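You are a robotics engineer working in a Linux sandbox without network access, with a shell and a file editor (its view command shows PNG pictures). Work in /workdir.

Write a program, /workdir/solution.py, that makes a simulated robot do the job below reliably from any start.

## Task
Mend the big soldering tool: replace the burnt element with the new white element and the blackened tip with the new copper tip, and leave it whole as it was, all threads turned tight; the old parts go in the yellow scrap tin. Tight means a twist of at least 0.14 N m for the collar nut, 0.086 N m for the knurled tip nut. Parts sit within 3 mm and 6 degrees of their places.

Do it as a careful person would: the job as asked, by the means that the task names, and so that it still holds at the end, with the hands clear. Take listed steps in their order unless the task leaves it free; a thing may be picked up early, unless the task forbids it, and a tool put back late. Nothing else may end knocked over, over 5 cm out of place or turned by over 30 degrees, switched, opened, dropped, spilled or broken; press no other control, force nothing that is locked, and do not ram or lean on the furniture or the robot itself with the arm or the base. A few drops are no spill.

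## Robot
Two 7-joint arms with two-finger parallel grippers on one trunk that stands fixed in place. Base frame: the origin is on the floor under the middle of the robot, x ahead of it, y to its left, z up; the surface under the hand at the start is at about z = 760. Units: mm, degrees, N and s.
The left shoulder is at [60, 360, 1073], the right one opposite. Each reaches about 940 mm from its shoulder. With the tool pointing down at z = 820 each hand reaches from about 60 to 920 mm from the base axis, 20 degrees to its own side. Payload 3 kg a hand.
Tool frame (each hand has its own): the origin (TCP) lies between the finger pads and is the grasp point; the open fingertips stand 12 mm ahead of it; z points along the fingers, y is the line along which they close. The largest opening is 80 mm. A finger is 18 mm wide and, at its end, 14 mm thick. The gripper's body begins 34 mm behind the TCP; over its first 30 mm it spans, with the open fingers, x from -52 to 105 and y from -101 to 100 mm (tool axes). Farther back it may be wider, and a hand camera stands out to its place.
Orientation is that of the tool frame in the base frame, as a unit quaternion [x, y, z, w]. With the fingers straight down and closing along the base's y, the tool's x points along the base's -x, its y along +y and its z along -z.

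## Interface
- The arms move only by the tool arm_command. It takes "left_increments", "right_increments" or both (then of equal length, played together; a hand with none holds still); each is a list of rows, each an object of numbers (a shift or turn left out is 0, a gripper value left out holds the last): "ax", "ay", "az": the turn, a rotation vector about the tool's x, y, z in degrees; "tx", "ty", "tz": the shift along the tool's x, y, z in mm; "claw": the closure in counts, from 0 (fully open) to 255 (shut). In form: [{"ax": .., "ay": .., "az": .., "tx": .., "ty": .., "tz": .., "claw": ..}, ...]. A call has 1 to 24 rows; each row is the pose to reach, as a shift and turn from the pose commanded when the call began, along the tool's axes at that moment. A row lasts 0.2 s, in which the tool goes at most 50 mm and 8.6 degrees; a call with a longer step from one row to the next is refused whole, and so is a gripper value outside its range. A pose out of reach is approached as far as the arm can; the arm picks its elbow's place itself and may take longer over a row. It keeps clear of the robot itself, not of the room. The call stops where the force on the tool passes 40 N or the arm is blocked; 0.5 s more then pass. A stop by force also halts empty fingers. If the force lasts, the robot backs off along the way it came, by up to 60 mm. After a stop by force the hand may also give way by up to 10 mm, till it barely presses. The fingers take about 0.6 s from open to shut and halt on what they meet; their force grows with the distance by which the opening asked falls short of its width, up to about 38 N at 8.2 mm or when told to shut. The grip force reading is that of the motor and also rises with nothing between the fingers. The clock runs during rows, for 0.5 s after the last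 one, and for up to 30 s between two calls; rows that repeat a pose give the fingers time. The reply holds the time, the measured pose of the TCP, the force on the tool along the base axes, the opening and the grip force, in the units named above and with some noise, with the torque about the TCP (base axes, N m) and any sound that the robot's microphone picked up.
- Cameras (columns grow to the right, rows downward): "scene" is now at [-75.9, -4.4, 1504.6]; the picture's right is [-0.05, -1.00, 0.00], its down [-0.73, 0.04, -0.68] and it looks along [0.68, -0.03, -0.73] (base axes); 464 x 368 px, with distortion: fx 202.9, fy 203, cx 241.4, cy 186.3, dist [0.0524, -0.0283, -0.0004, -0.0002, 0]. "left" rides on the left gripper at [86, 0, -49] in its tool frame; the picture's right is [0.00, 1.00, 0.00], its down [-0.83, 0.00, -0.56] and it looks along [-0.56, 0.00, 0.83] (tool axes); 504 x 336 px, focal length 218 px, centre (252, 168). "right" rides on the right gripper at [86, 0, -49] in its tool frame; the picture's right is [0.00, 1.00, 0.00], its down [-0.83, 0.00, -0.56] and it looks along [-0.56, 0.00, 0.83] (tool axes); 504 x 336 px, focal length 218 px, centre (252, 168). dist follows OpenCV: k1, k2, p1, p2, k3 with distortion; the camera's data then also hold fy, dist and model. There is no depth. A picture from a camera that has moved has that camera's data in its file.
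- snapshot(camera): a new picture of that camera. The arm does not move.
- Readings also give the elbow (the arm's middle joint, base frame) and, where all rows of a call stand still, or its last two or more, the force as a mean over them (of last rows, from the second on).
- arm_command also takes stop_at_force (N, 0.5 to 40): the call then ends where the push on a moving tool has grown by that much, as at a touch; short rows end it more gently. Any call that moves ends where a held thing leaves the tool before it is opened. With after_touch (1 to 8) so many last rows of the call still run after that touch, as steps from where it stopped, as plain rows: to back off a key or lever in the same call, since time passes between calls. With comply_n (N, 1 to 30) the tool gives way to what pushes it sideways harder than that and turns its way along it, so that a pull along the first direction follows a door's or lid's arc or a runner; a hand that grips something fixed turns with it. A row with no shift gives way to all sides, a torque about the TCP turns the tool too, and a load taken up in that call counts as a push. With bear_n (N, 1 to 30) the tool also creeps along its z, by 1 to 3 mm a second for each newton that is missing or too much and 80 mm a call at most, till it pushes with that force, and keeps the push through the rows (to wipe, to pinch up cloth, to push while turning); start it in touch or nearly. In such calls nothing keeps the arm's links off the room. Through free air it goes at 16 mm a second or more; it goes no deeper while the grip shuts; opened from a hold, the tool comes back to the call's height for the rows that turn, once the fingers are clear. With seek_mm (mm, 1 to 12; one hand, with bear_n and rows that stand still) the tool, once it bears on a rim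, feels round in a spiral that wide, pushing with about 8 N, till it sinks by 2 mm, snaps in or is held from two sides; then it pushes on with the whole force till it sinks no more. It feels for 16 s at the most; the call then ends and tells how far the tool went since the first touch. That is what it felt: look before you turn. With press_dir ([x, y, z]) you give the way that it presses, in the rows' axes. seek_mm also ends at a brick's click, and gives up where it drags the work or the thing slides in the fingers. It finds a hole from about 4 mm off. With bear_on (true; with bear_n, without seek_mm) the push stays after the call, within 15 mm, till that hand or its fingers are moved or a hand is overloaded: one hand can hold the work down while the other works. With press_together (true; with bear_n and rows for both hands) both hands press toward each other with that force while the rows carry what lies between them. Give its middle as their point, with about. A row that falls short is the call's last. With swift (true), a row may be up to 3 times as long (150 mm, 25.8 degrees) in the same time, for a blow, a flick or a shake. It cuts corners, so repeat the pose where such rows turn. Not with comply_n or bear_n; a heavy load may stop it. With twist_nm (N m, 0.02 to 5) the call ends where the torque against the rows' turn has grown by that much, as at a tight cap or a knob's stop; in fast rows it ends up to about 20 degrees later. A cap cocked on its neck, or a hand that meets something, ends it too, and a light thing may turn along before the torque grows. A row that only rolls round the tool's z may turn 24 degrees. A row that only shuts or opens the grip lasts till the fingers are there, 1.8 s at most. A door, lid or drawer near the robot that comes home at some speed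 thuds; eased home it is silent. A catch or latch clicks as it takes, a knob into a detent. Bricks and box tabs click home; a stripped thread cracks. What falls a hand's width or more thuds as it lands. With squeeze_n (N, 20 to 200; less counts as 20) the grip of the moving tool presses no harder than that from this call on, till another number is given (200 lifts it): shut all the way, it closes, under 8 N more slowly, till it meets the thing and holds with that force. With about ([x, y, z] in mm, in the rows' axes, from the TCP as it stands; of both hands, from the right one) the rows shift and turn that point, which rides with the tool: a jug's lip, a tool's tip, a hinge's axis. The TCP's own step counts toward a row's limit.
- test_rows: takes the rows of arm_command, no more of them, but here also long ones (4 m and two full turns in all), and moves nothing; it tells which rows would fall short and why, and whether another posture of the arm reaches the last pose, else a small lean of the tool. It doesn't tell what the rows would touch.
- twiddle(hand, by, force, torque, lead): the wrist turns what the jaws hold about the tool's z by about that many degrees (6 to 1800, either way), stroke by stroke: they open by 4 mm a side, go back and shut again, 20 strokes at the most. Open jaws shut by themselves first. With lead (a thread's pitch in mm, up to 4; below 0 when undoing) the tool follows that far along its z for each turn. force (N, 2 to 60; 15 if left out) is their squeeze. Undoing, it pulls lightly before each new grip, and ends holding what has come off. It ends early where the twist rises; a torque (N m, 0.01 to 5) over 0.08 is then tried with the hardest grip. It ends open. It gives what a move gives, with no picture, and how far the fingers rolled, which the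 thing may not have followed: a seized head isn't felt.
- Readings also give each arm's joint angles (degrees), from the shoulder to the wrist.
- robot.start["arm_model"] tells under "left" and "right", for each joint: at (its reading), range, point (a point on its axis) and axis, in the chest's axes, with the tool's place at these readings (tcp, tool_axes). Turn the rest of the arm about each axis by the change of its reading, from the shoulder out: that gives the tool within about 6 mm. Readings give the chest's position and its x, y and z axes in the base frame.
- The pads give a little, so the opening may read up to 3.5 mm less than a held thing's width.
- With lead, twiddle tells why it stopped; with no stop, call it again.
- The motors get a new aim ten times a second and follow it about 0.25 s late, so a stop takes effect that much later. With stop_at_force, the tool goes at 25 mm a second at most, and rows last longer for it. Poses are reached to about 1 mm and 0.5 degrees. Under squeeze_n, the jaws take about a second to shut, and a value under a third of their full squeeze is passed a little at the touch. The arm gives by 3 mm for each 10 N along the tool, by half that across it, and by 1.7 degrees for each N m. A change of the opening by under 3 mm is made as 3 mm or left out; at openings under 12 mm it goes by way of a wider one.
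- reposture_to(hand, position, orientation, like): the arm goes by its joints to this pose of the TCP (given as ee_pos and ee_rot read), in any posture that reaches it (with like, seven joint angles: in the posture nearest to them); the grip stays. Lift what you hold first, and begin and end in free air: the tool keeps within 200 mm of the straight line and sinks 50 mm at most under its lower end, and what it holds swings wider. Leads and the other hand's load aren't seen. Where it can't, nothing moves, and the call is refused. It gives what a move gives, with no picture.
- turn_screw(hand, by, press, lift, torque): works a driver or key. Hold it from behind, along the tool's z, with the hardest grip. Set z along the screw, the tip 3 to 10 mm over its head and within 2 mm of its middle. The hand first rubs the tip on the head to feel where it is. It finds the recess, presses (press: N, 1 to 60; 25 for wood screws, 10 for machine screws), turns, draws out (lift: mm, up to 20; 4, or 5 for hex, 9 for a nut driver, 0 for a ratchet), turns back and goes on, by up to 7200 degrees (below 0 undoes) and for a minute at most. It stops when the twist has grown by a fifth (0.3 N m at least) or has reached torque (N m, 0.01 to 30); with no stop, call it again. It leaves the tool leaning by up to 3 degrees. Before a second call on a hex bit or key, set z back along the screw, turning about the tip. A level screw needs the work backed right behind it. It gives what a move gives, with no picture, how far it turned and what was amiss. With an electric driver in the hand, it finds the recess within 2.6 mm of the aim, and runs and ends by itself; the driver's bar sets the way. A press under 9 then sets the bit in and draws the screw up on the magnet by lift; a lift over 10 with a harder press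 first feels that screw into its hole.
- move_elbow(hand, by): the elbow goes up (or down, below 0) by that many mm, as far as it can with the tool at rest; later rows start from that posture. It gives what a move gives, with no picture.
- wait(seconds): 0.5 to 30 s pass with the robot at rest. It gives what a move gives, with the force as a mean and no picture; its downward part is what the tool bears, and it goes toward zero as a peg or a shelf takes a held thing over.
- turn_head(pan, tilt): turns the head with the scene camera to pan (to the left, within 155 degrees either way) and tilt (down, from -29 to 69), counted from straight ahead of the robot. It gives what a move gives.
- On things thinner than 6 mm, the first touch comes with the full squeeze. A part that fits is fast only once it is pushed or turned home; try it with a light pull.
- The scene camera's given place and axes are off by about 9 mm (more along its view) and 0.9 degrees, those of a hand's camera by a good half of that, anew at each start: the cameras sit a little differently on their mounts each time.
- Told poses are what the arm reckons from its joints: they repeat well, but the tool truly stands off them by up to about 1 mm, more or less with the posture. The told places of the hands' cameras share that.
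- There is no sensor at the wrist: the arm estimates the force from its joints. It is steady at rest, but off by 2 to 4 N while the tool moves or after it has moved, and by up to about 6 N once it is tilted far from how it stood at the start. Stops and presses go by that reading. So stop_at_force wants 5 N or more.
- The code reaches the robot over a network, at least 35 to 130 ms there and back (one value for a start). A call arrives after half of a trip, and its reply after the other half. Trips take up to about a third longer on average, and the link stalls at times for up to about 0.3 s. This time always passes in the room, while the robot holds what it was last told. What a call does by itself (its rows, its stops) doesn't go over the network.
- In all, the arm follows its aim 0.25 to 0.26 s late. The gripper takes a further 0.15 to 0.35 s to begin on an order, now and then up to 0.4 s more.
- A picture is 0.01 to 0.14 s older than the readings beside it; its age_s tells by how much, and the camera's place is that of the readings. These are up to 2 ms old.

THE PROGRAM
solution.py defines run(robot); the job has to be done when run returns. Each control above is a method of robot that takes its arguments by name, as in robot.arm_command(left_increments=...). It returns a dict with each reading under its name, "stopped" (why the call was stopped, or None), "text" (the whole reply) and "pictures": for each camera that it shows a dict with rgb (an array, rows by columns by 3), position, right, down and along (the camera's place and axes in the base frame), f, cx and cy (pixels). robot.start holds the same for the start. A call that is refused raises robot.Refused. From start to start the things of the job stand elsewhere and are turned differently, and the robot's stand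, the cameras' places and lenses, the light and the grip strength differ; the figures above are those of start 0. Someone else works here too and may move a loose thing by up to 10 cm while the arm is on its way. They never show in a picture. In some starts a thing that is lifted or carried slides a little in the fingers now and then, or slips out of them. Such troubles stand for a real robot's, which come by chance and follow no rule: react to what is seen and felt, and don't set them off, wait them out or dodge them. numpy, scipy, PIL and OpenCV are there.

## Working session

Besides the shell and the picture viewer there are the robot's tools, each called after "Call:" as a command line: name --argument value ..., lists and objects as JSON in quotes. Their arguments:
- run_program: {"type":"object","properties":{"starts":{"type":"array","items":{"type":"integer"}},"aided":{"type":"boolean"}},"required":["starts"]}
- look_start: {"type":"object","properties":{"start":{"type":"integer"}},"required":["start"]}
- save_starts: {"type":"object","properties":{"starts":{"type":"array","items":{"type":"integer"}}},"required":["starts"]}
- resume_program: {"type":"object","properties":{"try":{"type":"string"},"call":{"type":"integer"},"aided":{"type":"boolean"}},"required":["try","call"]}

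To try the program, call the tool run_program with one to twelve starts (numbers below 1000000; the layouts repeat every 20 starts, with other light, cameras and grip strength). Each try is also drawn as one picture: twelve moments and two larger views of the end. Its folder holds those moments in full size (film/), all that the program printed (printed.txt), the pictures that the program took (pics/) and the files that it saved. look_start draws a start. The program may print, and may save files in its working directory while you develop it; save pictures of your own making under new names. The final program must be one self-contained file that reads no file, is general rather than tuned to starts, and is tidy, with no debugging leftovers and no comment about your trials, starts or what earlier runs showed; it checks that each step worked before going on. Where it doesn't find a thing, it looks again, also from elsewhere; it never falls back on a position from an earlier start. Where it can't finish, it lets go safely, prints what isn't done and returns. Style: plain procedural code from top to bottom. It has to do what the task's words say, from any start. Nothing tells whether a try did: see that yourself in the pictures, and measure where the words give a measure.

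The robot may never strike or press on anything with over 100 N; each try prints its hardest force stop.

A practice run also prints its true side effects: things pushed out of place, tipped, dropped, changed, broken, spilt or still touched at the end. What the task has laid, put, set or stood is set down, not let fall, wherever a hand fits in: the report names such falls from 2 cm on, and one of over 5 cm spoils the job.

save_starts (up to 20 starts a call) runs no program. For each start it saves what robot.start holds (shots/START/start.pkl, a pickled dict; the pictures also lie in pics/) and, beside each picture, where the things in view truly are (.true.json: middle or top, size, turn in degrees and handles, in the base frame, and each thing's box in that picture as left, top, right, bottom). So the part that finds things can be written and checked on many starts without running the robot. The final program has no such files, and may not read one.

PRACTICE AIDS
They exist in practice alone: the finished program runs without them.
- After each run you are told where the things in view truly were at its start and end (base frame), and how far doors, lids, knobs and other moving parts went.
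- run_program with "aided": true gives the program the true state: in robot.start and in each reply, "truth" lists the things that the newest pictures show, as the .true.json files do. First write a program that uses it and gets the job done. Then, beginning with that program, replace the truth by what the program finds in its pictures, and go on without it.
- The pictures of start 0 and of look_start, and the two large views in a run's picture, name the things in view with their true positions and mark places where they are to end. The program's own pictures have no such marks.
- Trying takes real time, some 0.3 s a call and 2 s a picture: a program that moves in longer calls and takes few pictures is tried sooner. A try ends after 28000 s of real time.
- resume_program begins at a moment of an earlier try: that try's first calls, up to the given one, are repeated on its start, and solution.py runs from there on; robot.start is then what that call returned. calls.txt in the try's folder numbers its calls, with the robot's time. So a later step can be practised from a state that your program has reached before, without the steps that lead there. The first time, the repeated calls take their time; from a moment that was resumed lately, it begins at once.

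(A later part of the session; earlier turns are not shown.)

```bash
cd /workdir; cat src/e_parts.py
```

```text
# ---------------------------------------------------------------- handling parts

def hand_for(foot, yaw):
    """Where the TCP must be for the held part to stand at foot."""
    return foot - attitude(yaw, held_tilt()) @ S["held foot"]


def held_foot():
    return S["pos"] + S["rot"] @ S["held foot"]


def release():
    jaws(min(S["width"] + 16, 80))


def leave_spacer():
    """The spacer can ride up inside the collar. Shake it down while it is still threaded on the element."""
    for _ in range(5):
        follow([(S["aim"] - depth * UP, S["yaw"], 0) for depth in (14, 0, 14, 0, 14, 0, 0, 0)])
        view = photo()
        ring = np.array([heading(bearing(view["eye"] - S["axis"]) + turn) for turn in range(-40, 41, 10)])
        log("SPACER", "%.2f" % (warmth(view, on_tool(107) + 14 * ring) - warmth(view, on_tool(92) + 19 * ring)))  #DBG
        if warmth(view, on_tool(107) + 14 * ring) > warmth(view, on_tool(92) + 19 * ring) + 0.1:
            return
    S["built in"].discard("spacer")


def room_for(name, point, yaw, tilt, gap):
    return wrist_can(yaw) and clearance(point, yaw, tilt, PARTS[name]["width"] + 16, name) > gap


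def lean_in(name, poses):
    """Bring the hand down over the first of these poses that has room and is in reach. Gives it, or None."""
    for point, yaw, tilt in poses:
        route = [(above(point, TRAVEL), (S["yaw"] + yaw) / 2, 0), (above(point, TRAVEL), yaw, 0),
                 (above(point, 205), yaw, tilt), (point + 55 * UP, yaw, tilt), (point - 5 * UP, yaw, tilt)]
        if room_for(name, point, yaw, tilt, 4) and in_reach(route):
            if not any(move(*pose) for pose in route[1:-1]) and in_reach(line(*route[-1], step=10)):
                return point, yaw, tilt
            rise()
            straighten_arm()
    return None


def pinches(name, axis):
    """The turns and tilts of the hand for gripping a fallen part, best first: leaning towards its top."""
    tilts, turns = (32, -48, 20, -30), (180, 0, 90, 270) if name in RINGS else (180, 0)
    kinds = [[(180 * (tilt > 0), tilt) for tilt in tilts], [(turn, 0) for turn in turns]]
    askew = (0, 12, -12)
    if name not in COLLARED:
        kinds.append([(turn, tilt) for tilt in tilts[::-1] for turn in turns])
        askew = range(0, 360, 30) if axis[2] < -0.5 else askew + (25, -25)
    return [(wrist_turn(bearing(axis) + turn + off), tilt) for kind in kinds for off in askew for turn, tilt in kind]


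def pinch(name, point, axis):
    """Grip a fallen part. Tells what was amiss: "hemmed in", "missed" or None."""
    opening = PARTS[name]["width"] + 16
    rise()
    straighten_arm()
    jaws(opening)
    pose = lean_in(name, [(point, yaw, tilt) for yaw, tilt in pinches(name, axis)])
    if pose is None:
        return "hemmed in"
    right = shape_of(name)[-1][1] if abs(heading(pose[1] + 90) @ axis) > 0.7 else PARTS[name]["width"]
    settle(point + 35 * UP, *pose[1:])
    touch_down(S["table"] + LOWEST_TCP - 3)
    width = jaws(0) if S["pos"][2] - S["table"] < LOWEST_TCP + 5 else 80
    log("PINCH", name, "%.1f" % (S["pos"][2] - S["table"]), width, S["yaw"], S["tilt"], "axis %.0f" % bearing(axis))  #DBG
    if -2.5 < width - right < 7:  # wider if it is held askew
        S["holding"] = name
        return None
    jaws(max(opening, S["width"] + 8))
    go(S["aim"] + 35 * UP)
    rise()
    return "missed"


def landings(name, axis, tilt):
    """Poses for setting down a part that was picked up fallen, best first; axis is how it will then point.

    A part that stays lying goes where the hand will have most ways to take it up, and not where that has failed.
    """
    upright = axis[2] > 0.5
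    holes = S["rack"] if upright and name in RODS else []
    poses = []
    for spot in [*filter(is_free, holes), *free_spots(name in COLLARED)]:
        if upright or all(math.dist(spot[:2], place[:2]) > 20 for place in S["awkward"]):
            for yaw in S["radial"] + np.array([90, 60, 120, -90, -60, 30, 150, 0, -30]):
                laid = Rotation.from_euler("z", yaw - S["yaw"], degrees=True).apply(axis)
                ways = [] if upright else pinches(name, laid)[:40]
                room = sum(0.8 ** k * room_for(name, above(spot, LOWEST_TCP), *way, 10) for k, way in enumerate(ways))
                point = above(spot, S["grip"][0]) - level(attitude(yaw, tilt) @ S["held foot"], 0)
                poses.append((-room, (point, yaw, tilt)))
    return [pose for _, pose in sorted(poses, key=itemgetter(0))]


def stand_up(name, foot, axis):
    """Take up a fallen part, lean the hand the other way and set the part down. Tells what was amiss, or None.

    A part on its head comes to lie on its side; one that the hand could not lean to is only laid on a free spot.
    """
    shape, along = lying_shape(name), LYING[PARTS[name]["shape"]][1]
    point = foot + along * axis
    trouble = pinch(name, above(point, LOWEST_TCP), axis)
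    if trouble:
        return trouble
    dip = -math.degrees(math.asin(axis[2]))
    axis = dipping(bearing(axis) + wrap(S["yaw"] - bearing(axis), 90), dip)  # as the jaws have turned it
    turn = (90 + dip) * (round(heading(S["yaw"]) @ axis) if dip < 30 else -np.sign(S["tilt"]))
    tilt = np.clip(S["tilt"] + turn, *((-48, 32) if name in RINGS else (-75, 45)))
    if abs(tilt - S["tilt"]) < (83 if name in RODS else 60):
        tilt = S["tilt"]
        S["awkward"].append(point)
    swing = attitude(S["yaw"], tilt) @ S["rot"].T
    middle, axis = swing @ (point + axis * (shape[-1][1] / 2 - along) - S["pos"]), swing @ axis
    under = resting(shape, np.zeros(3), 0, -math.degrees(math.asin(axis[2])))[0][2] + axis[2] * shape[-1][1] / 2
    S["held foot"] = attitude(S["yaw"], tilt).T @ (middle - under * UP)
    S["grip"] = (max(under - middle[2], LOWEST_TCP), 0.0)
    go(S["aim"] + 40 * UP, step=5)
    rise()
    S["places"].pop(name)
    if lean_in(name, landings(name, axis, tilt)) is None:
        raise GiveUp(f"there is no room to stand the {name} up")
    touch_down(S["aim"][2] - 85)
    log("STOOD", name, "%.1f %.1f" % (S["pos"][2] - S["table"], S["grip"][0]), S["pos"][:2], "%.0f %.0f" % (S["yaw"], tilt), dbg_true(name, held_foot()))  #DBG
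    S["places"][name] = above(held_foot(), 0)
    release()
    go(S["aim"] + 60 * UP, step=10)
    rise()
    return None


def find_again(name):
    """Bring the open hand over a part on the bench, and choose its grip. Tells what was amiss, or None.

    A part that is not seen there is looked for, and stood up if it has fallen over.
    """
    for searched in (False, True):
        roomy = roomy_grips(name)
        if roomy and name not in S["fallen"]:
            foot, match = measure(name, roomy[0])
            if match > (SURE_MATCH if searched else CLEAR_MATCH):
                S["places"][name], S["grip"] = foot, roomy[0]
                return None
        if searched:
            return "unclear" if roomy else "hemmed in"
        foot, axis = search(name, S["places"][name])
        if axis[2] < 0.5:
            S["places"][name] = above(foot + axis * lying_shape(name)[-1][1] / 2, 0)
            S["fallen"].add(name)
            return stand_up(name, foot, axis) or "stood up"
        S["places"][name] = foot
        S["fallen"].discard(name)
        straighten_arm()


def take(name):
    """Grip a part and lift it to travel height. Tells what was amiss, such as "missed" or "stuck", or None."""
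    part = PARTS[name]
    opening = part["width"] + 16
    straighten_arm()
    if name in S["places"]:
        trouble = find_again(name)
        if trouble:
            return trouble
        foot, yaw = S["places"][name], S["yaw"]
    else:
        foot, yaw, S["grip"] = on_tool(part["seat"]), S["usual yaw"], grips(name)[0]
        over_tool(part["seat"] + part["grip"] + 30, yaw, opening)
    point, tilt = foot + S["grip"][0] * UP, S["grip"][1]
    settle(point + 22 * UP, yaw, tilt)
    blocked = move(point, yaw, tilt, step=5, stop_at_force=8)
    if blocked or abs(jaws(0) - part["width"]) > 2.2:
        log("MISSED", name, blocked, S["width"])  #DBG
        jaws(max(opening, S["width"] + 8))
        rise()
        return "missed"
    S["holding"] = name
    S["held foot"] = S["rot"].T @ (foot - S["pos"]) * [1, 0, 1]
    dbg_held("grip")  #DBG
    start = S["aim"]
    for height, step in ((6, 1), (38, 4)):
        if move(start + height * UP, step=step, stop_at_force=part["pull"]):
            log("STUCK", name, S["pos"] - start)  #DBG
            move(start, step=1.25, stop_at_force=part["pull"] + 5)
            jaws(opening)
            return "stuck"
    if name in COLLARED and name not in S["places"]:
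        leave_spacer()
    go(above(start, TRAVEL), step=25)
    S["places"].pop(name, None)
    S["built in"].discard(name)
    return None


def check_hold():
    """See whether the part has slid in the fingers, and allow for it. Gives the picture."""
    shape = shape_of(S["holding"])
    if S["holding"] in COLLARED:
        shape = HANGING_COLLAR + shape[3:]
    view = look(S["aim"], S["yaw"], held_tilt())
    height, match = height_of([view], shape, held_foot() - 11 * UP, 14)
    log("HOLD", S["holding"], "%.1f %.2f" % (held_foot()[2] - height, match))  #DBG
    if match > height_of([view], shape, held_foot(), 2.5)[1] + 0.05:
        S["held foot"] += S["rot"][2] * (height - held_foot()[2])
    dbg_held("look")  #DBG
    return view


def lower(foot, yaw, lead):
    """Bring the held part down by touch. Gives how far it stopped above foot."""
    point = hand_for(foot, yaw)
    go(level(point, S["aim"][2]), yaw, held_tilt())
    go(point + (lead + 32) * UP)
    adopt_measured()
    settle(point + (lead + 20) * UP, yaw, held_tilt())
    if not move(point + 3 * UP, step=1.25, stop_at_force=6):
        move(point - 16 * UP, step=1, stop_at_force=5)
    dbg_held("down %.1f" % (S["pos"][2] - point[2]))  #DBG
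    return S["pos"][2] - point[2]


def is_free(spot):
    gaps = [np.linalg.norm((spot - other)[:2]) for other in S["places"].values()]
    return min(gaps, default=99) > 38 and beyond_tin(spot) > 28


def free_spots(roomiest_first):
    spots = [on_tool(0) + forward * heading(S["ahead"]) - aside * S["rack side"] * heading(S["ahead"] + 90)
             for forward, aside in [ROOMIEST_SPOT] * roomiest_first + SPOTS]
    return filter(is_free, spots)


def park(name, clear_of=None):
    """Stand the held part on a free spot beside the stand, if need be well clear of another part."""
    for foot in free_spots(name in COLLARED):
        yaw = free_yaw(name, foot, S["grip"])
        cramped = yaw is None or free_yaw(name, foot, grips(name)[0]) is None
        if cramped or clear_of and np.linalg.norm(foot - S["places"][clear_of]) < HAND_ROOM:
            continue
        go(above(foot, TRAVEL), yaw, held_tilt())
        tin, tin_yaw, match = spot_tin([check_hold()], foot, 130)
        if match > TIN_MATCH and np.linalg.norm(tin - foot) < 110:
            S["tin"], S["tin yaw"] = tin, tin_yaw
        yaw, hanging = free_yaw(name, foot, S["grip"]), 26 if name in COLLARED else 0
        if is_free(foot) and yaw is not None and -13 < lower(foot, yaw, hanging) < (11 if hanging else 14):
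            S["places"][name] = above(held_foot(), 0)
            release()
            rise()
            return True
        rise()
    raise GiveUp(f"there is no free spot for the {name}")


def feel_in(name, yaw):
    """Lower the held part onto its seat, feeling for the way where it catches. Tells whether it got there."""
    foot = on_tool(PARTS[name]["seat"])
    seated = 12 if name in COLLARED else SEATED  # from there on the collar is on its thread: no lifting
    high = lower(foot, yaw, PARTS[name]["lead"])
    for forward, aside in NUDGES:
        if high < seated:
            break
        log("CAUGHT", name, "%.1f" % high)  #DBG
        if name in RINGS:
            down = list(map(float, -S["aim_rot"][2]))
            send([{}, {}], (S["aim"], S["aim_rot"], yaw, held_tilt()), bear_n=8, seek_mm=3, press_dir=down)
            adopt_measured()
        if held_foot()[2] - foot[2] > high - 3:
            point = hand_for(foot + forward * heading(yaw) + aside * heading(yaw + 90), yaw)
            go(S["aim"] + 5 * UP, step=2.5)
            settle(level(point, S["aim"][2]), yaw, held_tilt())
        move(level(S["aim"], hand_for(foot, yaw)[2] - 8), step=1, stop_at_force=5)
        high = held_foot()[2] - foot[2]
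        dbg_held("again %.1f" % high)  #DBG
    return -6 < high < seated


def build_in(name):
    """Put the held part in its place on the tool. Tells whether it is seen there."""
    seat, shape, yaw = PARTS[name]["seat"], FREE_ENDS.get(name, shape_of(name)), S["usual yaw"]
    if S["grip"] != grips(name)[0]:  # it must be gripped anew where there is more room
        park(name)
        return False
    go(on_tool(TRAVEL), yaw, held_tilt())
    check_hold()
    if not feel_in(name, yaw):
        go(on_tool(TRAVEL), step=10)
        park(name)
        return False
    release()
    over = on_tool(seat + shape[-1][1] + 45)
    go(over)
    for turn in (0, 70):
        match = height_of([look(over, yaw + turn)], shape, on_tool(seat), 4)[1]
        log("BUILT", name, "0 %.2f" % match, dbg_true(name, on_tool(seat)))  #DBG
        if match > (0.15 if name in COLLARED else 0.08):
            S["built in"].add(name)
            return True
    return False


def press_element():
    """Push the element into its catch with the shut fingertips."""
    top = PARTS["new element"]["seat"] + shape_of("new element")[-1][1] + 12
    over_tool(top + 30, S["usual yaw"])
    jaws(0)
    for _ in range(3):
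        settle(on_tool(top + 10), S["usual yaw"])
        if not move(on_tool(top - 10), step=1, stop_at_force=5):
            raise GiveUp("the white element is not in its socket")
        move(S["aim"] - 18 * UP, step=0.8, stop_at_force=31)
        go(on_tool(top + 25), step=5)
        if not S["popped"]:
            return


def tin_approach(length):
    """A leaning pose of the hand from which a rod tips over along the tin, and that the arm can take."""
    choices = []
    for turn in (0, 10, -10, 20, -20, 30, -30):
        for yaw in S["tin yaw"] + turn + 180 * np.arange(-2, 3):
            for tilt in (-30, -20):
                point = S["tin"] + 4 * UP - 25 * heading(yaw) - length * attitude(yaw, tilt)[:, 2]
                gap = clearance(point, yaw, tilt, apart_from="tin")
                if wrist_can(yaw) and gap > 6:
                    choices.append((min(gap, 25) - 0.2 * abs(turn) - 0.5 * (tilt + 30), point, yaw, tilt))
    for _, point, yaw, tilt in sorted(choices, key=lambda choice: -choice[0]):
        route = [(above(point, TRAVEL), (S["yaw"] + yaw) / 2, 0), (above(point, TRAVEL), yaw, 0),
                 (above(point, 205), yaw, tilt / 2), (above(point, 135), yaw, tilt), (point, yaw, tilt)]
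        if in_reach(route):
            return point, yaw, tilt
    raise GiveUp("the scrap tin cannot be reached")


def more_in_tin():
    """Tells whether another part has come to lie in the tin."""
    for _ in range(2):
        filling = find_tin()
        if filling > S["scrap"] + 100:
            S["scrap"] = filling
            return True
    return False


def scrap(name):
    """Lay the held rod into the tin."""
    for allowed in (16, 30, 30, 30):
        find_tin()
        check_hold()
        point, yaw, tilt = tin_approach(S["held foot"][2])
        go(above(point, TRAVEL), yaw, 0)
        tin, tin_yaw, match = spot_tin([look(above(point, 130), yaw, tilt)], S["tin"], 130)
        log("TIN2", tin - S["tin"], tin_yaw, "%.2f" % match, yaw, tilt)  #DBG
        if match > 0.25 and np.linalg.norm(tin - S["tin"]) < 14 and abs(wrap(tin_yaw - S["tin yaw"], 180)) < 15:
            if not move(point + 20 * UP, step=5, stop_at_force=6):
                move(point - 8 * UP, step=1, stop_at_force=5)
            log("TIN3", S["pos"] - point)  #DBG
            if S["pos"][2] - point[2] < allowed:
                jaws(30)
                if not more_in_tin():
                    S["doubts"].append(f"the {name} is not to be seen in the tin")
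                return True
    raise GiveUp("the way into the scrap tin is blocked")


def make_room(name):
    """Set aside the tallest of the parts that stand round this one."""
    near = [other for other, foot in S["places"].items() if other not in RODS + (name,) and roomy_grips(other)
            and np.linalg.norm(foot - S["places"][name]) < HAND_ROOM]
    log("MAKE ROOM", name, near)  #DBG
    if not near:
        raise GiveUp(f"there is no room for the hand round the {name}")
    transfer(max(near, key=lambda other: shape_of(other)[-1][1]), lambda other: park(other, name))


def transfer(name, deliver, loosen=None):
    """Take a part and deliver it; after a slip, find it and begin again."""
    troubles = []
    for _ in range(12):
        try:
            troubles.append(take(name))
            if troubles[-1] is None and deliver(name):
                return
        except Dropped:
            log("DROPPED", name, S["pos"], dbg_true(name, S["pos"]))  #DBG
            troubles.append("dropped")
            if np.linalg.norm((S["pos"] - S["axis"])[:2]) > 12:
                S["places"][name] = above(held_foot(), 0)
                S["fallen"].add(name)
            else:
                S["places"].pop(name, None)
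            jaws(PARTS[name]["width"] + 16)
            rise()
            if deliver is scrap and more_in_tin():
                S["places"].pop(name, None)
                return
        if troubles[-1] == "hemmed in":
            make_room(name)
        if troubles[-1] == "stuck" and name not in S["places"]:
            if deliver is build_in:  # it has slipped onto its seat, and its thread has caught
                S["built in"].add(name)
                return
            if loosen:
                loosen()
        if troubles[-2:] == ["missed", "missed"]:
            S["places"].setdefault(name, on_tool(0))
            S["fallen"].add(name)
            S["built in"].discard(name)
    raise GiveUp(f"the {name} could not be moved")
```

```bash
cd /workdir; cat src/d_bench.py
```

```text
# ---------------------------------------------------------------- the bench

# grip: TCP over the foot; width: of the part there; seat: its foot over the bench when built in;
# lead: how far it slides on or in; pull: the most that lifting it may take.
# The barrel carries shield and collar; the head is the barrel with tip, sleeve and tip nut screwed on.
PARTS = {
    "tip nut": dict(shape="tip nut", grip=17.5, width=20.0, seat=172.0, lead=48, pull=9),
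    "sleeve": dict(shape="sleeve", grip=17.5, width=11.0, seat=180.0, lead=40, pull=15),
    "old tip": dict(shape="tip", grip=36.0, width=8.0, seat=162.0, lead=16, pull=30),
    "barrel": dict(shape="barrel", grip=57.0, width=13.3, seat=116.0, lead=65, pull=12),
    "spacer": dict(shape="spacer", grip=17.0, width=27.4, seat=100.0, lead=56, pull=30),
    "old element": dict(shape="element", grip=45.0, width=8.0, seat=90.0, lead=10, pull=38),
    "new element": dict(shape="element", grip=45.0, width=8.0, seat=91.0, lead=10, pull=38),
    "new tip": dict(shape="tip", grip=37.0, width=8.0, seat=161.0, lead=16, pull=30),
    "head": dict(shape="head", grip=71.5, width=20.0, seat=116.0, lead=65, pull=12),
}
RINGS = ("tip nut", "sleeve", "spacer")
RODS = ("old tip", "new tip", "old element", "new element")
COLLARED = ("barrel", "head")
LEANING_GRIP = (19.5, -36.0)  # on the tool, only a leaning hand holds the spacer with its palm clear of the element
# How a part lies on its side: the dip towards its top, and the TCP's distance from its foot for the grip.
LYING = {"tip nut": (0, 11), "sleeve": (4, 13), "spacer": (0, 10), "tip": (7.7, 37), "element": (3.5, 55),
         "barrel": (0, 57), "head": (0, 60)}
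LOWEST_TCP = 16.0  # over the bench, with leaning fingers
TRAVEL = 275.0  # TCP over the bench at which every carried part clears the tool
RACK_HEIGHT = 18.0
COLLAR_FOOT = 91.0
COLLAR_TRAVEL = 7.0  # from tight to free
COLLAR_TIGHT = 0.14  # N m
COLLAR_TILT = -77.0  # a nearly level hand passes under the tip
SWING_BEGIN, SWING_MIDDLE, SWING_END = 62.0, 105.0, 152.0  # turns of that hand, clear of leaflet and joint ends
STROKE_LIFT = (SWING_END - SWING_BEGIN) / 180  # on a pitch of 2 mm
NUT_FOOT = 168.0
NUT_GRIP = 20.6  # for turning, with the palm clear of the tip
SURE_MATCH = 0.22
CLEAR_MATCH = 0.3  # calls for no second opinion
TIN_MATCH = 0.45
SEATED = 4.5  # a part that stops higher over its seat has caught on something
# Offsets tried in turn where a part catches: along the pads, across them.
NUDGES = [(1, 0), (-1, 0), (0, 1), (0, -1), (2.2, 0), (-2.2, 0), (1.2, 1.2), (-1.2, -1.2), (1.2, -1.2), (-1.2, 1.2),
          (3.5, 0), (-3.5, 0)]
# Spots beside the stand for the parts that go back: towards the leaflet, away from the rack.
SPOTS = [(15, 180), (15, 130), (-100, 65), (-105, 0), (-60, 180), (-60, 125), (-105, 145), (-20, 155), (55, 160),
         (-105, 190), (-85, -70), (-50, -105), (-95, -130), (-45, -160)]
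ROOMIEST_SPOT = (-50, 160)
HAND_ROOM = 110.0  # farther off than this, one part leaves room to grip another


def above(point, height):
    return level(point, S["table"] + height)


def on_tool(height):
    return above(S["axis"], height)


def shape_of(name):
    return SHAPES[PARTS[name]["shape"]]


def standing_shape(name):
    """The outline of a standing part, less what the rack hides."""
    if name in RODS:
        return [(radius, max(height, RACK_HEIGHT - 2)) for radius, height in shape_of(name)[1:]]
    return shape_of(name)


def lying_shape(name):
    return LYING_COLLAR if name in COLLARED else shape_of(name)


def beyond_tin(points):
    """How far points lie outside the tin, seen from above."""
    return np.maximum(np.abs((points - S["tin"]) @ heading(S["tin yaw"])) - TIN_SIZE[0] / 2,
                      np.abs((points - S["tin"]) @ heading(S["tin yaw"] + 90)) - TIN_SIZE[1] / 2)


def clearance(point, yaw, tilt=0.0, opening=30.0, apart_from=None):
    """The least gap between the hand at that pose and what stands on the bench."""
    body = [(x, y, z) for z in (-34, -64, -100) for x in (-32, 0, 32) for y in range(-100, 101, 10)]
    body += [(x, y, z) for z in (-34, -64) for x in (-52, 50, 70, 90, 105) for y in (-30, 0, 30)]
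    wrist = (-130, -160, -190) + ((-230, -270) if abs(tilt) > 40 else ())
    body += [(x, y, z) for z in wrist for x in (-50, 0, 50) for y in (-50, -20, 20, 50)]
    body += [(x, side * (opening / 2 + out), z) for x in (-9, 9) for side in (-1, 1)
             for out, z in ((0, 12), (14, 12), (18, -10), (35, -30))]
    body = point + np.array(body) @ attitude(yaw, tilt).T
    height = body[:, 2] - S["table"]
    posts = [(S["axis"], 22, 130), (S["axis"], 50, 35)] + [(hole, 22, RACK_HEIGHT) for hole in S["rack"]]
    for name, foot in [(name, on_tool(PARTS[name]["seat"])) for name in S["built in"]] + list(S["places"].items()):
        radius, length = np.max(shape_of(name), axis=0)
        if name != apart_from:
            posts.append((foot, radius, foot[2] - S["table"] + length))
    gaps = [np.maximum(np.linalg.norm((body - foot)[:, :2], axis=1) - radius, height - top)
            for foot, radius, top in posts]
    behind = np.where((body - S["axis"]) @ heading(S["ahead"] + 90) * S["rack side"] > 100, 55, 150)
    gaps.append(S["leaflet"] + np.minimum(height * S["lean"], behind) - (body - S["axis"]) @ heading(S["ahead"]))
    if apart_from != "tin":
        gaps.append(np.maximum(beyond_tin(body), height - TIN_SIZE[2]))
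    return float(np.min(gaps))


def wrist_can(yaw):
    return -90 <= yaw - S["radial"] <= 180


def wrist_turn(yaw):
    """That heading, counted from the middle of the wrist's range."""
    return S["radial"] + 45 + wrap(yaw - S["radial"] - 45)


def grips(name):
    """The ways of holding a part, best first, as TCP over its foot and tilt of the hand."""
    return ([LEANING_GRIP] if name == "spacer" else []) + [(PARTS[name]["grip"], 0.0)]


def held_tilt():
    return S["grip"][1] if S["holding"] else 0.0


def free_yaw(name, foot, grip):
    """The turn of the hand that leaves most room for that grip on a part there, or None if there is no room."""
    point, tilt, opening = foot + grip[0] * UP, grip[1], PARTS[name]["width"] + 16
    gaps = {yaw: min(clearance(point, yaw, tilt, opening, name), clearance(point + 32 * UP, yaw, 0, opening, name), 12)
            for yaw in S["usual yaw"] + np.arange(-180, 181, 15)
            if wrist_can(yaw) and (not tilt or yaw - S["radial"] < 100)}
    yaw = max(gaps, key=lambda yaw: gaps[yaw] - 0.03 * abs(yaw - S["usual yaw"]))
    return yaw if gaps[yaw] > 2 else None


def roomy_grips(name):
    return [grip for grip in grips(name) if free_yaw(name, S["places"][name], grip) is not None]


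def rise():
    """Straight up to travel height; empty fingers turn down on the way."""
    height = S["aim"][2] - S["table"]
    if abs(S["tilt"]) > 5 and height < 125:
        go(above(S["aim"], 130))
    if abs(S["tilt"]) > 1 or height < TRAVEL - 2:
        go(above(S["aim"], max(TRAVEL, height)), S["yaw"], held_tilt())


def rest():
    rise()
    go(level(S["aim"], max(S["aim"][2], REST[2] - 60)))
    go(REST, 0, 0)


def straighten_arm():
    """The shoulder winds up as the arm works. Unwind it in free air before a joint runs out."""
    if abs(S["reply"]["right_joint angles"][2]) > 25:
        rest()
        note(S["robot"].reposture_to(hand="right", position=S["reply"]["right_ee_pos"],
                                     orientation=S["reply"]["right_ee_rot"], like=REST_POSTURE))
        dbg_move([], {"reposture": 1})  #DBG
        adopt_measured()


def over_tool(height, yaw, opening=None):
    """Bring the hand over the tool, no lower than that height, and turn it there."""
    if np.linalg.norm((S["aim"] - S["axis"])[:2]) > 5:
        rise()
    go(on_tool(max(S["aim"][2] - S["table"], height)), opening=opening)
    go(S["aim"], yaw, 0)


# ---------------------------------------------------------------- finding the things

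def photo(camera="right"):
    reply = S["robot"].snapshot(camera=camera)
    listen(reply)
    dbg_snap(reply, camera)  #DBG
    return prepared(reply["pictures"][camera], S["mount"] if camera == "right" else np.zeros(6))


def look(point, yaw, tilt=0.0, **options):
    """A picture from that pose, taken at rest."""
    poses = line(point, yaw, tilt)
    why = follow(poses + poses[-1:] * 2, **options)
    if why and why != "out of reach":
        raise GiveUp(f"a move was stopped: {why}")
    return photo()


def look_round_tool():
    over_tool(242, S["radial"] + 160)
    return [look(on_tool(242), S["radial"] + turn) for turn in (160, 70, -20)]


def park_left_arm():
    way = np.array([400.0, 400.0, 1200.0]) - S["reply"]["left_ee_pos"]
    way = Rotation.from_quat(S["reply"]["left_ee_rot"]).inv().apply(way)
    count = min(24, math.ceil(np.linalg.norm(way) / 40))
    rows = [dict(zip(("tx", "ty", "tz"), map(float, way * (k + 1) / count))) for k in range(count)]
    note(S["robot"].arm_command(left_increments=rows))


def calibrate_over(middle):
    """Find how the hand camera sits, and the bench top. Gives the pictures and the points seen in them."""
    S["radial"] = radial = bearing(middle - RIGHT_SHOULDER)
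    go(above(middle, 360), radial - 60, 0, opening=80)
    aside = 60 * heading(radial + 30)
    poses = [(0, 350, -60, 0), (1, 300, -60, 0), (-1, 300, -60, 0), (0, 295, -60, 20), (0, 295, -60, -20)]
    poses += [(0, 285, turn, 0) for turn in (-85, -30, 30, 90, 150)]
    views = [look(above(middle + step * aside, height), radial + turn, tilt) for step, height, turn, tilt in poses]
    S["mount"], points = calibrate(views)
    points = points[np.linalg.norm((points - middle)[:, :2], axis=1) < 420]
    S["table"] = table_height(points)
    return [prepared(view, S["mount"]) for view in views], points


def find_tool():
    """Find the tool and the leaflet behind it. Gives the pictures of the bench."""
    for pan in (None, 0, -30, 30):
        if pan is not None:
            rest()
            note(S["robot"].turn_head(pan=pan, tilt=45))
        middle, clarity = spot_tool(photo("scene"), S["table"])
        if clarity < 0.5:
            continue
        views, points = calibrate_over(middle)
        S["axis"], match = locate(views[-5:], SHAPES["tool"], above(middle, COLLAR_FOOT), 75)
        spot, normal, count = leaning_plane(points, S["table"])
        log("TOOL", "%.2f %.2f" % (clarity, match), count, len(points))  #DBG
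        if match > SURE_MATCH and count > 20:
            break
    else:
        raise GiveUp("the soldering tool is not to be seen")
    S["radial"] = bearing(S["axis"] - RIGHT_SHOULDER)
    close = look_round_tool()
    S["axis"] = locate(close, SHAPES["tool"], S["axis"], 3)[0]
    S["nut height"] = height_of(close, NUT_ON_TOOL, on_tool(NUT_FOOT))[0]
    S["table"] = float(np.median([S["table"], S["axis"][2] - COLLAR_FOOT, S["nut height"] - NUT_FOOT]))
    S["ahead"] = bearing(-normal)
    S["leaflet"] = (spot - on_tool(0)) @ normal / (heading(S["ahead"]) @ normal)
    S["lean"] = normal[2] / np.linalg.norm(normal[:2])
    return views


def look_all_round(name, place, heights):
    """Four pictures of a place, from as near and as low as the hand has room and reach to turn."""
    points = [above(place + shift, height) for shift in grid(200, 20.0) for height in heights]
    point = next(point for point in sorted(points, key=lambda point: point[2] + 2.2 * math.dist(point[:2], place[:2]))
                 if 280 < math.dist(point[:2], RIGHT_SHOULDER[:2]) < 740
                 and all(clearance(point, yaw, 0, 50, name) > 10 for yaw in range(0, 360, 20)))
    rise()
    straighten_arm()
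    go(above(point, TRAVEL), S["radial"] - 80, 0)
    views = [look(point, S["radial"] + turn) for turn in (-80, 5, 90, 175)]
    rise()
    return views


def recognise(name, views, shape, foot, reach, axis=UP, avoid=()):
    """Locate a part. A ring matches well only if it shows its bore."""
    foot, match = locate(views, shape, foot, reach, axis=axis, avoid=avoid)
    return foot, match + (0.3 * (bore_match(views, shape, foot, axis) - 0.7) if name in RINGS else 0)


def best_pose(name, views, place, others):
    """Try the part standing, lying and on its head. Gives match, foot and axis of the pose that fits best."""
    step, reach = (15, 21) if name in RINGS else (6 if name in RODS else 12, 35)
    shape, side = lying_shape(name), LYING[PARTS[name]["shape"]][0]

    def fallen(middle, yaw, dip, reach):
        foot, axis = resting(shape, above(middle, 0), yaw, dip)
        foot, match = recognise(name, views, shape, foot, reach, axis, others)
        return match - 0.02, foot, axis

    yaws = range(0, 180 if name in COLLARED else 360, step)
    _, foot, axis = max((fallen(place, yaw, side, reach) for yaw in yaws), key=itemgetter(0))
    poses = [fallen(foot + axis * shape[-1][1] / 2, bearing(axis) + end + turn * step / 4, side, 4)
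             for end in (0, 180) for turn in range(-3, 4)]
    if name in RINGS:
        poses.append(fallen(place, 0, 90, reach))
    if name in COLLARED:  # the collar looks alike both ways and the barrel slides in it: go by the end that sticks out
        match, foot, axis = max(poses, key=itemgetter(0))
        turns = (0, 180) if name == "barrel" else (-9, 0, 9, 171, 180, 189)
        ways = [(dipping(bearing(axis) + turn, dip), 14 + dip / 2) for turn in turns for dip in (2, 10)]
        ends = [locate(views, FREE_ENDS[name], above(foot + 16 * axis - 15 * way, height), 12, 3, way)
                for way, height in ways]
        poses = [(0.63 * (match + seen), end, way) for (end, seen), (way, _) in zip(ends, ways)]
    foot, match = recognise(name, views, standing_shape(name), above(place, 0), reach, avoid=others)
    log("INSPECT", name, place[:2], "h%.0f" % (views[0]["eye"][2] - 809), "up %.2f" % match, *["%.2f %s %.0f/%.0f;" % (m, f, bearing(a), -math.degrees(math.asin(a[2]))) for m, f, a in sorted(poses, key=lambda e: -e[0])[:1]], dbg_true(name, 0))  #DBG
    return max(poses + [(match, foot, UP)], key=itemgetter(0))


def search(name, around):
    """Look over the bench for a part that is not standing where it was expected. Gives its foot and axis."""
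    others = [foot for other, foot in S["places"].items() if other != name] + [S["axis"]]
    others += [] if name in RODS else S["rack"]
    heights = [height for height in (95, 130, 175, 205, 235, TRAVEL) if height > shape_of(name)[-1][1] + 25]
    tried, best = [], (0.0, None, None)
    for centre, reach in ((around, 120), (around, 200), (S["axis"], 270)):
        views = look_all_round(name, centre, [TRAVEL])
        foot, match = locate(views, standing_shape(name), above(centre, 0), reach, avoid=others)
        log("SEARCH", name, foot, "%.2f" % match)  #DBG
        places = [foot] if match > SURE_MATCH else []
        for place in places + list(spot_changes(S["bare bench"], views, above(centre, 0), reach)[:12]):
            apart = min(math.dist(place[:2], other[:2]) for other in others + tried)
            before_leaflet = (place - S["axis"]) @ heading(S["ahead"]) < S["leaflet"] + 15
            if best[0] < CLEAR_MATCH and apart > 14 and before_leaflet and beyond_tin(place) > 0:
                tried.append(place)
                pose = best_pose(name, look_all_round(name, place, heights), place, others)
                best = max(best, pose, key=itemgetter(0))
        if best[0] > SURE_MATCH:
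            return best[1:]
    raise GiveUp(f"the {name} is not to be found on the bench")


def find_tin():
    """Find the tin from above. Gives how much of its floor is covered."""
    rise()
    sweep = [S["radial"] + turn for turn in (-60, 30, 120)]
    for centre, yaws, reach in ((S["tin"], [S["usual yaw"]], 130), (S["tin"], sweep, 200), (S["axis"], sweep, 300)):
        views = [look(above(centre, TRAVEL), yaw) for yaw in yaws]
        tin, tin_yaw, match = spot_tin(views, above(centre, 0), reach)
        log("TIN", tin, tin_yaw, "%.2f" % match, [tin_filling(view, tin, tin_yaw) for view in views])  #DBG
        if match > TIN_MATCH:
            S["tin"], S["tin yaw"] = tin, tin_yaw
            return tin_filling(views[0], tin, tin_yaw)
    raise GiveUp("the scrap tin is not to be seen")


def survey():
    """Find the tool, the tin and the new parts."""
    S["built in"] = {"tip nut", "sleeve", "old tip", "barrel", "spacer", "old element"}
    park_left_arm()
    S["bare bench"] = views = find_tool()
    guess = spot_copper(views, on_tool(0))
    S["rack side"] = np.sign((guess - S["axis"]) @ heading(S["ahead"] + 90))
    S["usual yaw"] = S["ahead"] + 35 * S["rack side"]
    S["tin"], S["tin yaw"], match = spot_tin(views, on_tool(0))
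    log("SURVEY", S["mount"], "table %.1f" % S["table"], "axis", S["axis"], "nut %.1f" % S["nut height"], "ahead %.1f leaflet %.1f" % (S["ahead"], S["leaflet"]), S["tin"], S["tin yaw"], "%.2f" % match)  #DBG
    if match < TIN_MATCH:
        find_tin()
    for name, reach in (("new tip", 8), ("new element", 60)):
        foot, match = locate(views, standing_shape(name), guess, reach, avoid=S["places"].values())
        log("NEW", name, foot, "%.2f" % match)  #DBG
        S["places"][name] = guess = foot if match > SURE_MATCH - 0.06 else search(name, guess)[0]
    S["rack"] = [guess + hole * (S["places"]["new tip"] - guess) for hole in range(4)]


def crosswise_pose(name, foot, yaw):
    """The lowest pose over a part from which the hand can look across its gripping turn and swing back."""
    for height in (112, 145, 175, 205, 235):
        for turn in (90, -90, 70, -70):
            gaps = [clearance(above(foot, height), yaw + turn * share, 0, PARTS[name]["width"] + 16, name)
                    for share in np.linspace(0, 1, 7)]
            if height > shape_of(name)[-1][1] + 40 and wrist_can(yaw + turn) and min(gaps) > 10:
                return above(foot, height), yaw + turn
    return above(foot, TRAVEL), yaw + (90 if wrist_can(yaw + 90) else -90)


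def measure(name, grip):
    """Measure from two sides where a part stands. Gives its foot and how well it matches.

    The hand ends over the part, open and turned for that grip.
    """
    shape, foot = standing_shape(name), S["places"][name]
    yaw = free_yaw(name, foot, grip)
    point, across = crosswise_pose(name, foot, yaw)
    rise()
    go(above(foot, TRAVEL), across, 0, opening=PARTS[name]["width"] + 16)
    views = [look(point, across)]
    seen, match = locate(views, shape, foot, 8)
    log("HIGH", name, seen - foot, "%.2f" % match, point[2], across, yaw)  #DBG
    if match > SURE_MATCH - 0.04:
        go(S["aim"], yaw, 0)
        views.append(look(level(seen, foot[2] + shape[-1][1] + 36), yaw))
        seen, match = recognise(name, views, shape, level(seen, foot[2]), 4)
        if name in COLLARED:  # the barrel need not stand in the middle of the collar
            seen = locate(views, FREE_ENDS[name], seen, 7, 0.5)[0]
        log("CLOSE", name, seen, seen - foot, "%.2f" % match, dbg_true(name, seen))  #DBG
    return above(seen, 0) if abs(seen[2] - S["table"]) < 4 else seen, match
```

```bash
cd /workdir; cat src/a_motion.py; cat dev/droptest2.py
```

```text
"""Mend the soldering tool: new element, new tip, old parts into the scrap tin."""
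import math
import re
from operator import itemgetter

import cv2
import numpy as np
from scipy import optimize
from scipy.spatial.transform import Rotation

BEARING_GIVE = 0.47  # mm that the commanded pose leads the hand for each N that it bears with
TABLE_GUESS = 760.0
RIGHT_SHOULDER = np.array([60.0, -360.0, 1073.0])
REST = np.array([450.0, -420.0, 1220.0])  # free air before the right shoulder
REST_POSTURE = [0, -25, 0, 125, 0, 80, 0]
UP = np.array([0.0, 0.0, 1.0])

S = {}  # the robot, its last readings and what is known of the bench


class GiveUp(Exception):
    """The job cannot be carried on."""


class Dropped(Exception):
    """The part has left the fingers."""


# ---------------------------------------------------------------- moving

def heading(yaw):
    return np.array([math.cos(math.radians(yaw)), math.sin(math.radians(yaw)), 0.0])


def bearing(vector):
    return math.degrees(math.atan2(vector[1], vector[0]))


def wrap(angle, period=360.0):
    return (angle + period / 2) % period - period / 2


def level(point, z):
    return np.array([point[0], point[1], z], float)


def attitude(yaw, tilt=0.0):
    """Tool axes with the fingers down, swung by tilt towards the heading yaw."""
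    return Rotation.from_euler("ZY", [yaw, -tilt], degrees=True).as_matrix() @ np.diag([-1.0, 1.0, -1.0])


def listen(reply):
    """The push fit of the element snaps as it takes and pops as it comes loose."""
    for sounds in re.findall(r"heard.*", reply["text"]):
        for sound in re.findall(r"snap|pop", sounds):
            S["popped"] = sound == "pop"


def note(reply):
    listen(reply)
    S["pos"] = np.array(reply["right_ee_pos"], float)
    S["rot"] = Rotation.from_quat(reply["right_ee_rot"]).as_matrix()
    S["force"] = np.array(reply["right_ft_force"], float)
    S["width"] = reply["right_gripper_width"]
    S["reply"] = reply
    return reply


def adopt_measured():
    """Count the following moves from where the hand really is."""
    S["aim"], S["aim_rot"] = S["pos"].copy(), S["rot"].copy()
    S["yaw"] += wrap(bearing(S["rot"][:, 1]) - 90 - S["yaw"])
    S["tilt"] = math.degrees(math.atan2(S["rot"][:, 2] @ heading(S["yaw"]), -S["rot"][2, 2]))


def closure(opening):
    return int(round(255 * (1 - opening / 80)))


def rows_for(poses):
    rows = []
    for point, yaw, tilt in poses:
        shift = S["aim_rot"].T @ (point - S["aim"])
        turn = Rotation.from_matrix(S["aim_rot"].T @ attitude(yaw, tilt)).as_rotvec(degrees=True)
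        rows.append(dict(zip(("tx", "ty", "tz", "ax", "ay", "az"), map(float, [*shift, *turn]))))
    return rows


def send(rows, end, **options):
    """Play rows and keep track of the commanded pose. Tells why they stopped, or None."""
    begin = S["aim"]
    reply = note(S["robot"].arm_command(right_increments=rows, **options))
    S["aim"], S["aim_rot"], S["yaw"], S["tilt"] = end
    why = reply["stopped"]
    if why and "row's line" in why and np.linalg.norm(end[0] - begin) > 0.1:
        way = (end[0] - begin) / np.linalg.norm(end[0] - begin)
        S["aim"] = begin + way * ((S["pos"] - begin) @ way)
    elif why:
        adopt_measured()
    elif "bear_n" in options:
        along = S["aim_rot"][:, 2]
        S["aim"] = S["aim"] + along * ((S["pos"] - S["aim"] - S["force"] * BEARING_GIVE) @ along)
    dbg_move(rows, options)  #DBG
    if "out of reach" in reply["text"]:
        adopt_measured()
        why = "out of reach"
    if S["holding"] and (S["width"] < 3 or "left the tool" in (why or "")):
        raise Dropped(f"the {S['holding']} has left the fingers")
    return why


def follow(poses, opening=None, **options):
    for first in range(0, len(poses), 20):
        part = poses[first:first + 20]
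        rows = rows_for(part)
        if opening is not None:
            rows[0]["claw"] = closure(opening)
        point, yaw, tilt = part[-1]
        why = send(rows, (point, attitude(yaw, tilt), yaw, tilt), **options)
        if why:
            return why
    return None


def line(point, yaw=None, tilt=None, step=40.0):
    point = np.array(point, float)
    yaw = S["yaw"] if yaw is None else yaw
    tilt = S["tilt"] if tilt is None else tilt
    turn = math.hypot(yaw - S["yaw"], tilt - S["tilt"])
    count = max(1, math.ceil(max(np.linalg.norm(point - S["aim"]) / step, turn / 7.5)))
    return [(S["aim"] + (point - S["aim"]) * k, S["yaw"] + (yaw - S["yaw"]) * k, S["tilt"] + (tilt - S["tilt"]) * k)
            for k in np.arange(1, count + 1) / count]


def move(point, yaw=None, tilt=None, step=40.0, **options):
    return follow(line(point, yaw, tilt, step), **options)


def go(point, yaw=None, tilt=None, **options):
    """A move through free air, which nothing may stop."""
    yaw, tilt = S["yaw"] if yaw is None else yaw, S["tilt"] if tilt is None else tilt
    why = move(point, yaw, tilt, **options)
    if why and "left the tool" in why:
        why = move(point, yaw, tilt, **options)
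    if why:
        raise GiveUp(f"a move was stopped: {why}")


def in_reach(poses):
    return "fall short" not in S["robot"].test_rows(right_increments=rows_for(poses))["text"]


def settle(point, yaw, tilt=0.0):
    """Go to a pose and work off the lag that the joints' friction leaves."""
    go(point, yaw, tilt)
    for _ in range(3):
        if np.linalg.norm(S["pos"] - point) < 0.45:
            break
        adopt_measured()
        go(point, yaw, tilt)


def touch_down(end):
    """Down by touch. The force reading can stop a leaning hand in free air, so a stop counts once it repeats."""
    for _ in range(6):
        height = S["pos"][2]
        if not move(level(S["aim"], end), step=1.25, stop_at_force=5) or height - S["pos"][2] < 2.5:
            return


def roll(angle, **options):
    """Turn about the fingers' own axis; above 0 is anticlockwise from above."""
    count = math.ceil(abs(angle) / 20)
    rows = [{"az": -angle * (k + 1) / count} for k in range(count)]
    end_rot = S["aim_rot"] @ Rotation.from_euler("z", -angle, degrees=True).as_matrix()
    return send(rows, (S["aim"], end_rot, S["yaw"] + angle, S["tilt"]), **options)


def jaws(opening):
    """Open to that width, or shut with 0. Gives the width reached."""
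    if opening:
        S["holding"] = None
    note(S["robot"].arm_command(right_increments=[{"claw": closure(opening)}]))
    dbg_move([opening], {})  #DBG
    return S["width"]


def begin(robot):
    S.clear()
    S.update(robot=robot, yaw=0.0, holding=None, popped=False, places={}, fallen=set(), awkward=[], rack=[], scrap=0,
             doubts=[], mount=np.zeros(6), table=TABLE_GUESS)
    note(robot.start)
    adopt_measured()

# ---- practice experiment: topple parts on purpose, then recover them (whole job)
import traceback as _tb
_rng = np.random.default_rng(int(_time.time() * 1000) % 100000)
_go0, _transfer0, _SP0 = go, transfer, list(SPOTS)
_drop = {}
def go(point, yaw=None, tilt=None, **options):
    if _sys._getframe(1).f_code.co_name == 'take' and S['holding'] in _drop and options.get('step') == 25:
        name = S['holding']; _drop.pop(name)
        log('FORCED SLIP', name)
        w, t0 = S['width'], S['tilt']
        if name in RODS:
            _go0(above(S['aim'], TRAVEL))
            spot = on_tool(0) + 25 * heading(S['ahead']) - 140 * heading(S['ahead'] + 90)
            _go0(above(spot, TRAVEL), S['ahead'] + 170)
            _go0(above(spot, 70), S['yaw'], _rng.choice([-1, 1]) * _rng.uniform(15, 25))
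            _go0(above(spot, 45), step=10)
        else:
            _go0(S['aim'] + 2 * UP, S['yaw'], -_rng.uniform(35, 45), step=25)
        r = S['robot'].arm_command(right_increments=[{'claw': closure(w + 10)}]); listen(r); dbg_truth(r)
        S['holding'] = None
        _go0(S['aim'] + 60 * UP, S['yaw'], S['tilt'])
        _go0(above(S['aim'], TRAVEL), S['yaw'], t0, step=25)
        S['holding'] = name
        raise Dropped
    return _go0(point, yaw, tilt, **options)
def _lay(name):
    if find_again(name): return
    r0, place = S['radial'], S['places'][name]
    SPOTS[:] = [(a, b) for a, b in zip(_rng.uniform(-120, 80, 60), _rng.uniform(70, 205, 60))]
    global ROOMIEST_SPOT
    keep, ROOMIEST_SPOT = ROOMIEST_SPOT, SPOTS[0]
    S['radial'] += _rng.uniform(-60, 60)
    global landings
    _l0 = landings
    def landings(*a):
        p = _l0(*a); return [p[i] for i in _rng.permutation(len(p))]
    try:
        log('TESTLAY', name, stand_up(name, place + shape_of(name)[-1][1] * UP, -UP))
        if _rng.random() < 0.5:
            f, a = search(name, S['places'][name])
            if abs(a[2]) < 0.5: log('TESTFLIP', name, stand_up(name, f + a * shape_of(name)[-1][1], -a))
    except Dropped:
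        log('REAL DROP in _lay'); S['places'][name] = above(held_foot(), 0); S['fallen'].add(name); jaws(40); rise()
    finally: landings = _l0; S['awkward'].clear(); SPOTS[:] = _SP0; ROOMIEST_SPOT = keep; S['radial'] = r0
    if _rng.random() < 0.6:
        S['fallen'].add(name)
        if all(np.linalg.norm(place - p) > 30 for n, p in S['places'].items() if n != name): S['places'][name] = place
def transfer(name, deliver, loosen=None):
    if deliver is build_in and name not in RODS and _rng.random() < (0.3 if name in COLLARED else 0.8 if name == 'spacer' else 0.5):
        log('TEST', name)
        if name in RINGS: _lay(name)
        else: _drop[name] = 1
    if deliver is build_in and name == 'spacer' and _rng.random() < 0.6: _once['v'] = 1
    try: _transfer0(name, deliver, loosen)
    except Exception: _out(_tb.format_exc()); raise

_once, _rg0 = {}, roomy_grips
def roomy_grips(name):
    g = _rg0(name)
    if name == 'spacer' and name not in S['fallen'] and len(g) > 1 and _once.pop('v', 0):
        log('TEST vertical'); return g[1:]
    return g
```

```bash
cd /workdir; grep -nE "STEP|TEST|FORCED|SEARCH|INSPECT|PINCH|STOOD|MAKE ROOM|HIGH|CLOSE|HOLD|BUILT|CAUGHT|STUCK|DROPPED|MISSED|GIVEUP|HELD" runs/055_start293/log.txt | awk '/put back the sleeve/{p=1} p' | cut -c1-220 | head -60
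```

```text
1189:  # STEP put back the sleeve
1190:  # TEST sleeve
1195:  # HIGH sleeve [ 0.4  1.8 -0.2] 0.41 870.1650950401784 94.73113395909047 4.731133959090478
1199:  # CLOSE sleeve [ 484.6 -170.8  759. ] [0.7 1.4 0.8] 0.48 true [-0.6 -1.2  1. ] yaw 30 tilt 0
1216:  # PINCH sleeve 17.1 11.9 0.0 32.0 axis -180
1238:  # STOOD sleeve 16.6 16.0 [ 358.9 -140.6] 130 -48 true [-1.2  1.7 -1.6] yaw -161 tilt 80
1245:  # TESTLAY sleeve None
1258:  # SEARCH sleeve [ 301.3 -147.4  758.2] 0.10
1271:  # INSPECT sleeve [ 360.2 -140.7] h97 up -0.11 0.25 [ 362.5 -151.2  766.1] 128/4; true [ 356. -145.  756.] yaw 33 tilt 93
1285:  # PINCH sleeve 17.3 12.2 115.5 32.0 axis -53
1308:  # STOOD sleeve 17.0 16.0 [460.  -92.8] 130 -48 true [ 0.3 -0.   0.2] yaw -27 tilt 174
1314:  # TESTFLIP sleeve None
1327:  # SEARCH sleeve [465.3 -97.6 758.7] 0.37
1340:  # INSPECT sleeve [465.3 -97.6] h98 up 0.55 0.49 [465.4 -98.1 777.1] 0/90; true [465. -99. 760.] yaw -27 tilt 180
1348:  # HIGH sleeve [ 0.   0.8 -1.1] 0.45 870.1650950401784 59.73113395909048 -10.268866040909522
1352:  # CLOSE sleeve [465.  -97.7 759.6] [-0.2  0.4 -0.1] 0.53 true [-0.  -1.3  0.4] yaw -27 tilt 180
1360:  # HELD sleeve grip [ 0.2 -0.  17.8] true-est [ 0.1 -0.2 -1.8] tilt 178
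1372:  # HOLD sleeve -2.3 0.22
1373:  # HELD sleeve look [ 0.2 -0.  17.8] true-est [ 0.2 -0.4 -2.5] tilt 178
1394:  # HELD sleeve down 0.7 [ 0.2 -0.  17.8] true-est [-0.6 -0.8 -2.1] tilt 178
1401:  # BUILT sleeve 0 0.31 true [ 0.  -0.3  2.8] yaw -32 tilt 180
1402:  # STEP put back the tip nut
1403:  # TEST tip nut
1408:  # HIGH tip nut [ 0.5  2.  -0.1] 0.47 870.1650950401784 79.73113395909047 -10.268866040909522
1412:  # CLOSE tip nut [ 449.3 -206.   758.9] [0.4 1.2 0.7] 0.52 true [-0.3 -1.   1.1] yaw 47 tilt 0
1426:  # PINCH tip nut 16.9 20.3 0.0 32.0 axis -180
1448:  # STOOD tip nut 16.6 16.0 [ 495.  -221.3] 147 -48 true [-0.8  1.2 -4.6] yaw -133 tilt 80
1455:  # TESTLAY tip nut None
1468:  # SEARCH tip nut [ 503.1 -217.3  757.8] 0.32
1481:  # INSPECT tip nut [ 503.1 -217.3] h96 up -0.04 0.37 [ 510.3 -220.8  769.5] 146/-0; true [ 503. -217.  760.] yaw -123 tilt 90
1498:  # PINCH tip nut 14.4 20.3 -33.75 0.0 axis -34
1519:  # STOOD tip nut 14.4 16.0 [ 400.  -179.1] 57 0 true [-0.4 -0.7  0.8] yaw -33 tilt 90
1523:  # TESTFLIP tip nut None
1533:  # SEARCH tip nut [ 399.8 -180.7  757.8] 0.35
1546:  # INSPECT tip nut [ 399.8 -180.7] h97 up -0.05 0.37 [ 403.3 -173.4  769.5] -124/-0; true [ 398. -182.  760.] yaw -33 tilt 90
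1569:  # PINCH tip nut 16.4 20.3 56.24999999999997 20.0 axis -124
1591:  # STOOD tip nut 16.5 16.0 [ 445.9 -203.6] 120 -48 true [ 0.1 -0.2  1.2] yaw 30 tilt 22
1607:  # SEARCH tip nut [ 446.  -200.8  759.4] 0.48
1620:  # INSPECT tip nut [ 446.  -200.8] h97 up 0.50 0.35 [ 445.9 -201.1  775.8] 0/90; true [ 445. -202.  760.] yaw 30 tilt 0
1628:  # HIGH tip nut [-0.5  0.4  0. ] 0.49 870.1650950401784 79.73113395909047 -10.268866040909522
1632:  # CLOSE tip nut [ 445.7 -200.8  759.4] [-0.3  0.3  0.5] 0.53 true [-0.7 -1.2  0.6] yaw 30 tilt 0
1638:  # HELD tip nut grip [ 0.6 -0.  17.7] true-est [-0.3 -0.6 -1.8] tilt 1
1650:  # HOLD tip nut -2.2 0.24
1651:  # HELD tip nut look [ 0.6 -0.  17.7] true-est [-0.3  0.1 -2.7] tilt 1
1665:  # HELD tip nut down 12.1 [ 0.6 -0.  17.7] true-est [-0.1  0.3 -2.7] tilt 1
1666:  # CAUGHT tip nut 12.1
1683:  # HELD tip nut again 12.2 [ 0.6 -0.  17.7] true-est [ 0.2 -0.9 -2.6] tilt 1
1684:  # CAUGHT tip nut 12.2
1701:  # HELD tip nut again 12.3 [ 0.6 -0.  17.7] true-est [-0.2 -0.1 -2.5] tilt 1
1702:  # CAUGHT tip nut 12.3
1719:  # HELD tip nut again 12.2 [ 0.6 -0.  17.7] true-est [ 0.2 -0.1 -2.6] tilt 1
1720:  # CAUGHT tip nut 12.2
1737:  # HELD tip nut again 11.9 [ 0.6 -0.  17.7] true-est [ 0.3 -0.5 -2.9] tilt 1
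1738:  # CAUGHT tip nut 11.9
1755:  # HELD tip nut again 12.1 [ 0.6 -0.  17.7] true-est [ 0.  -0.  -2.7] tilt 1
1756:  # CAUGHT tip nut 12.1
1769:  # HELD tip nut again 12.1 [ 0.6 -0.  17.7] true-est [-0.3 -0.1 -2.7] tilt 1
1770:  # CAUGHT tip nut 12.1
1787:  # HELD tip nut again 11.9 [ 0.6 -0.  17.7] true-est [-0.1 -0.6 -2.9] tilt 1
1788:  # CAUGHT tip nut 11.9
```

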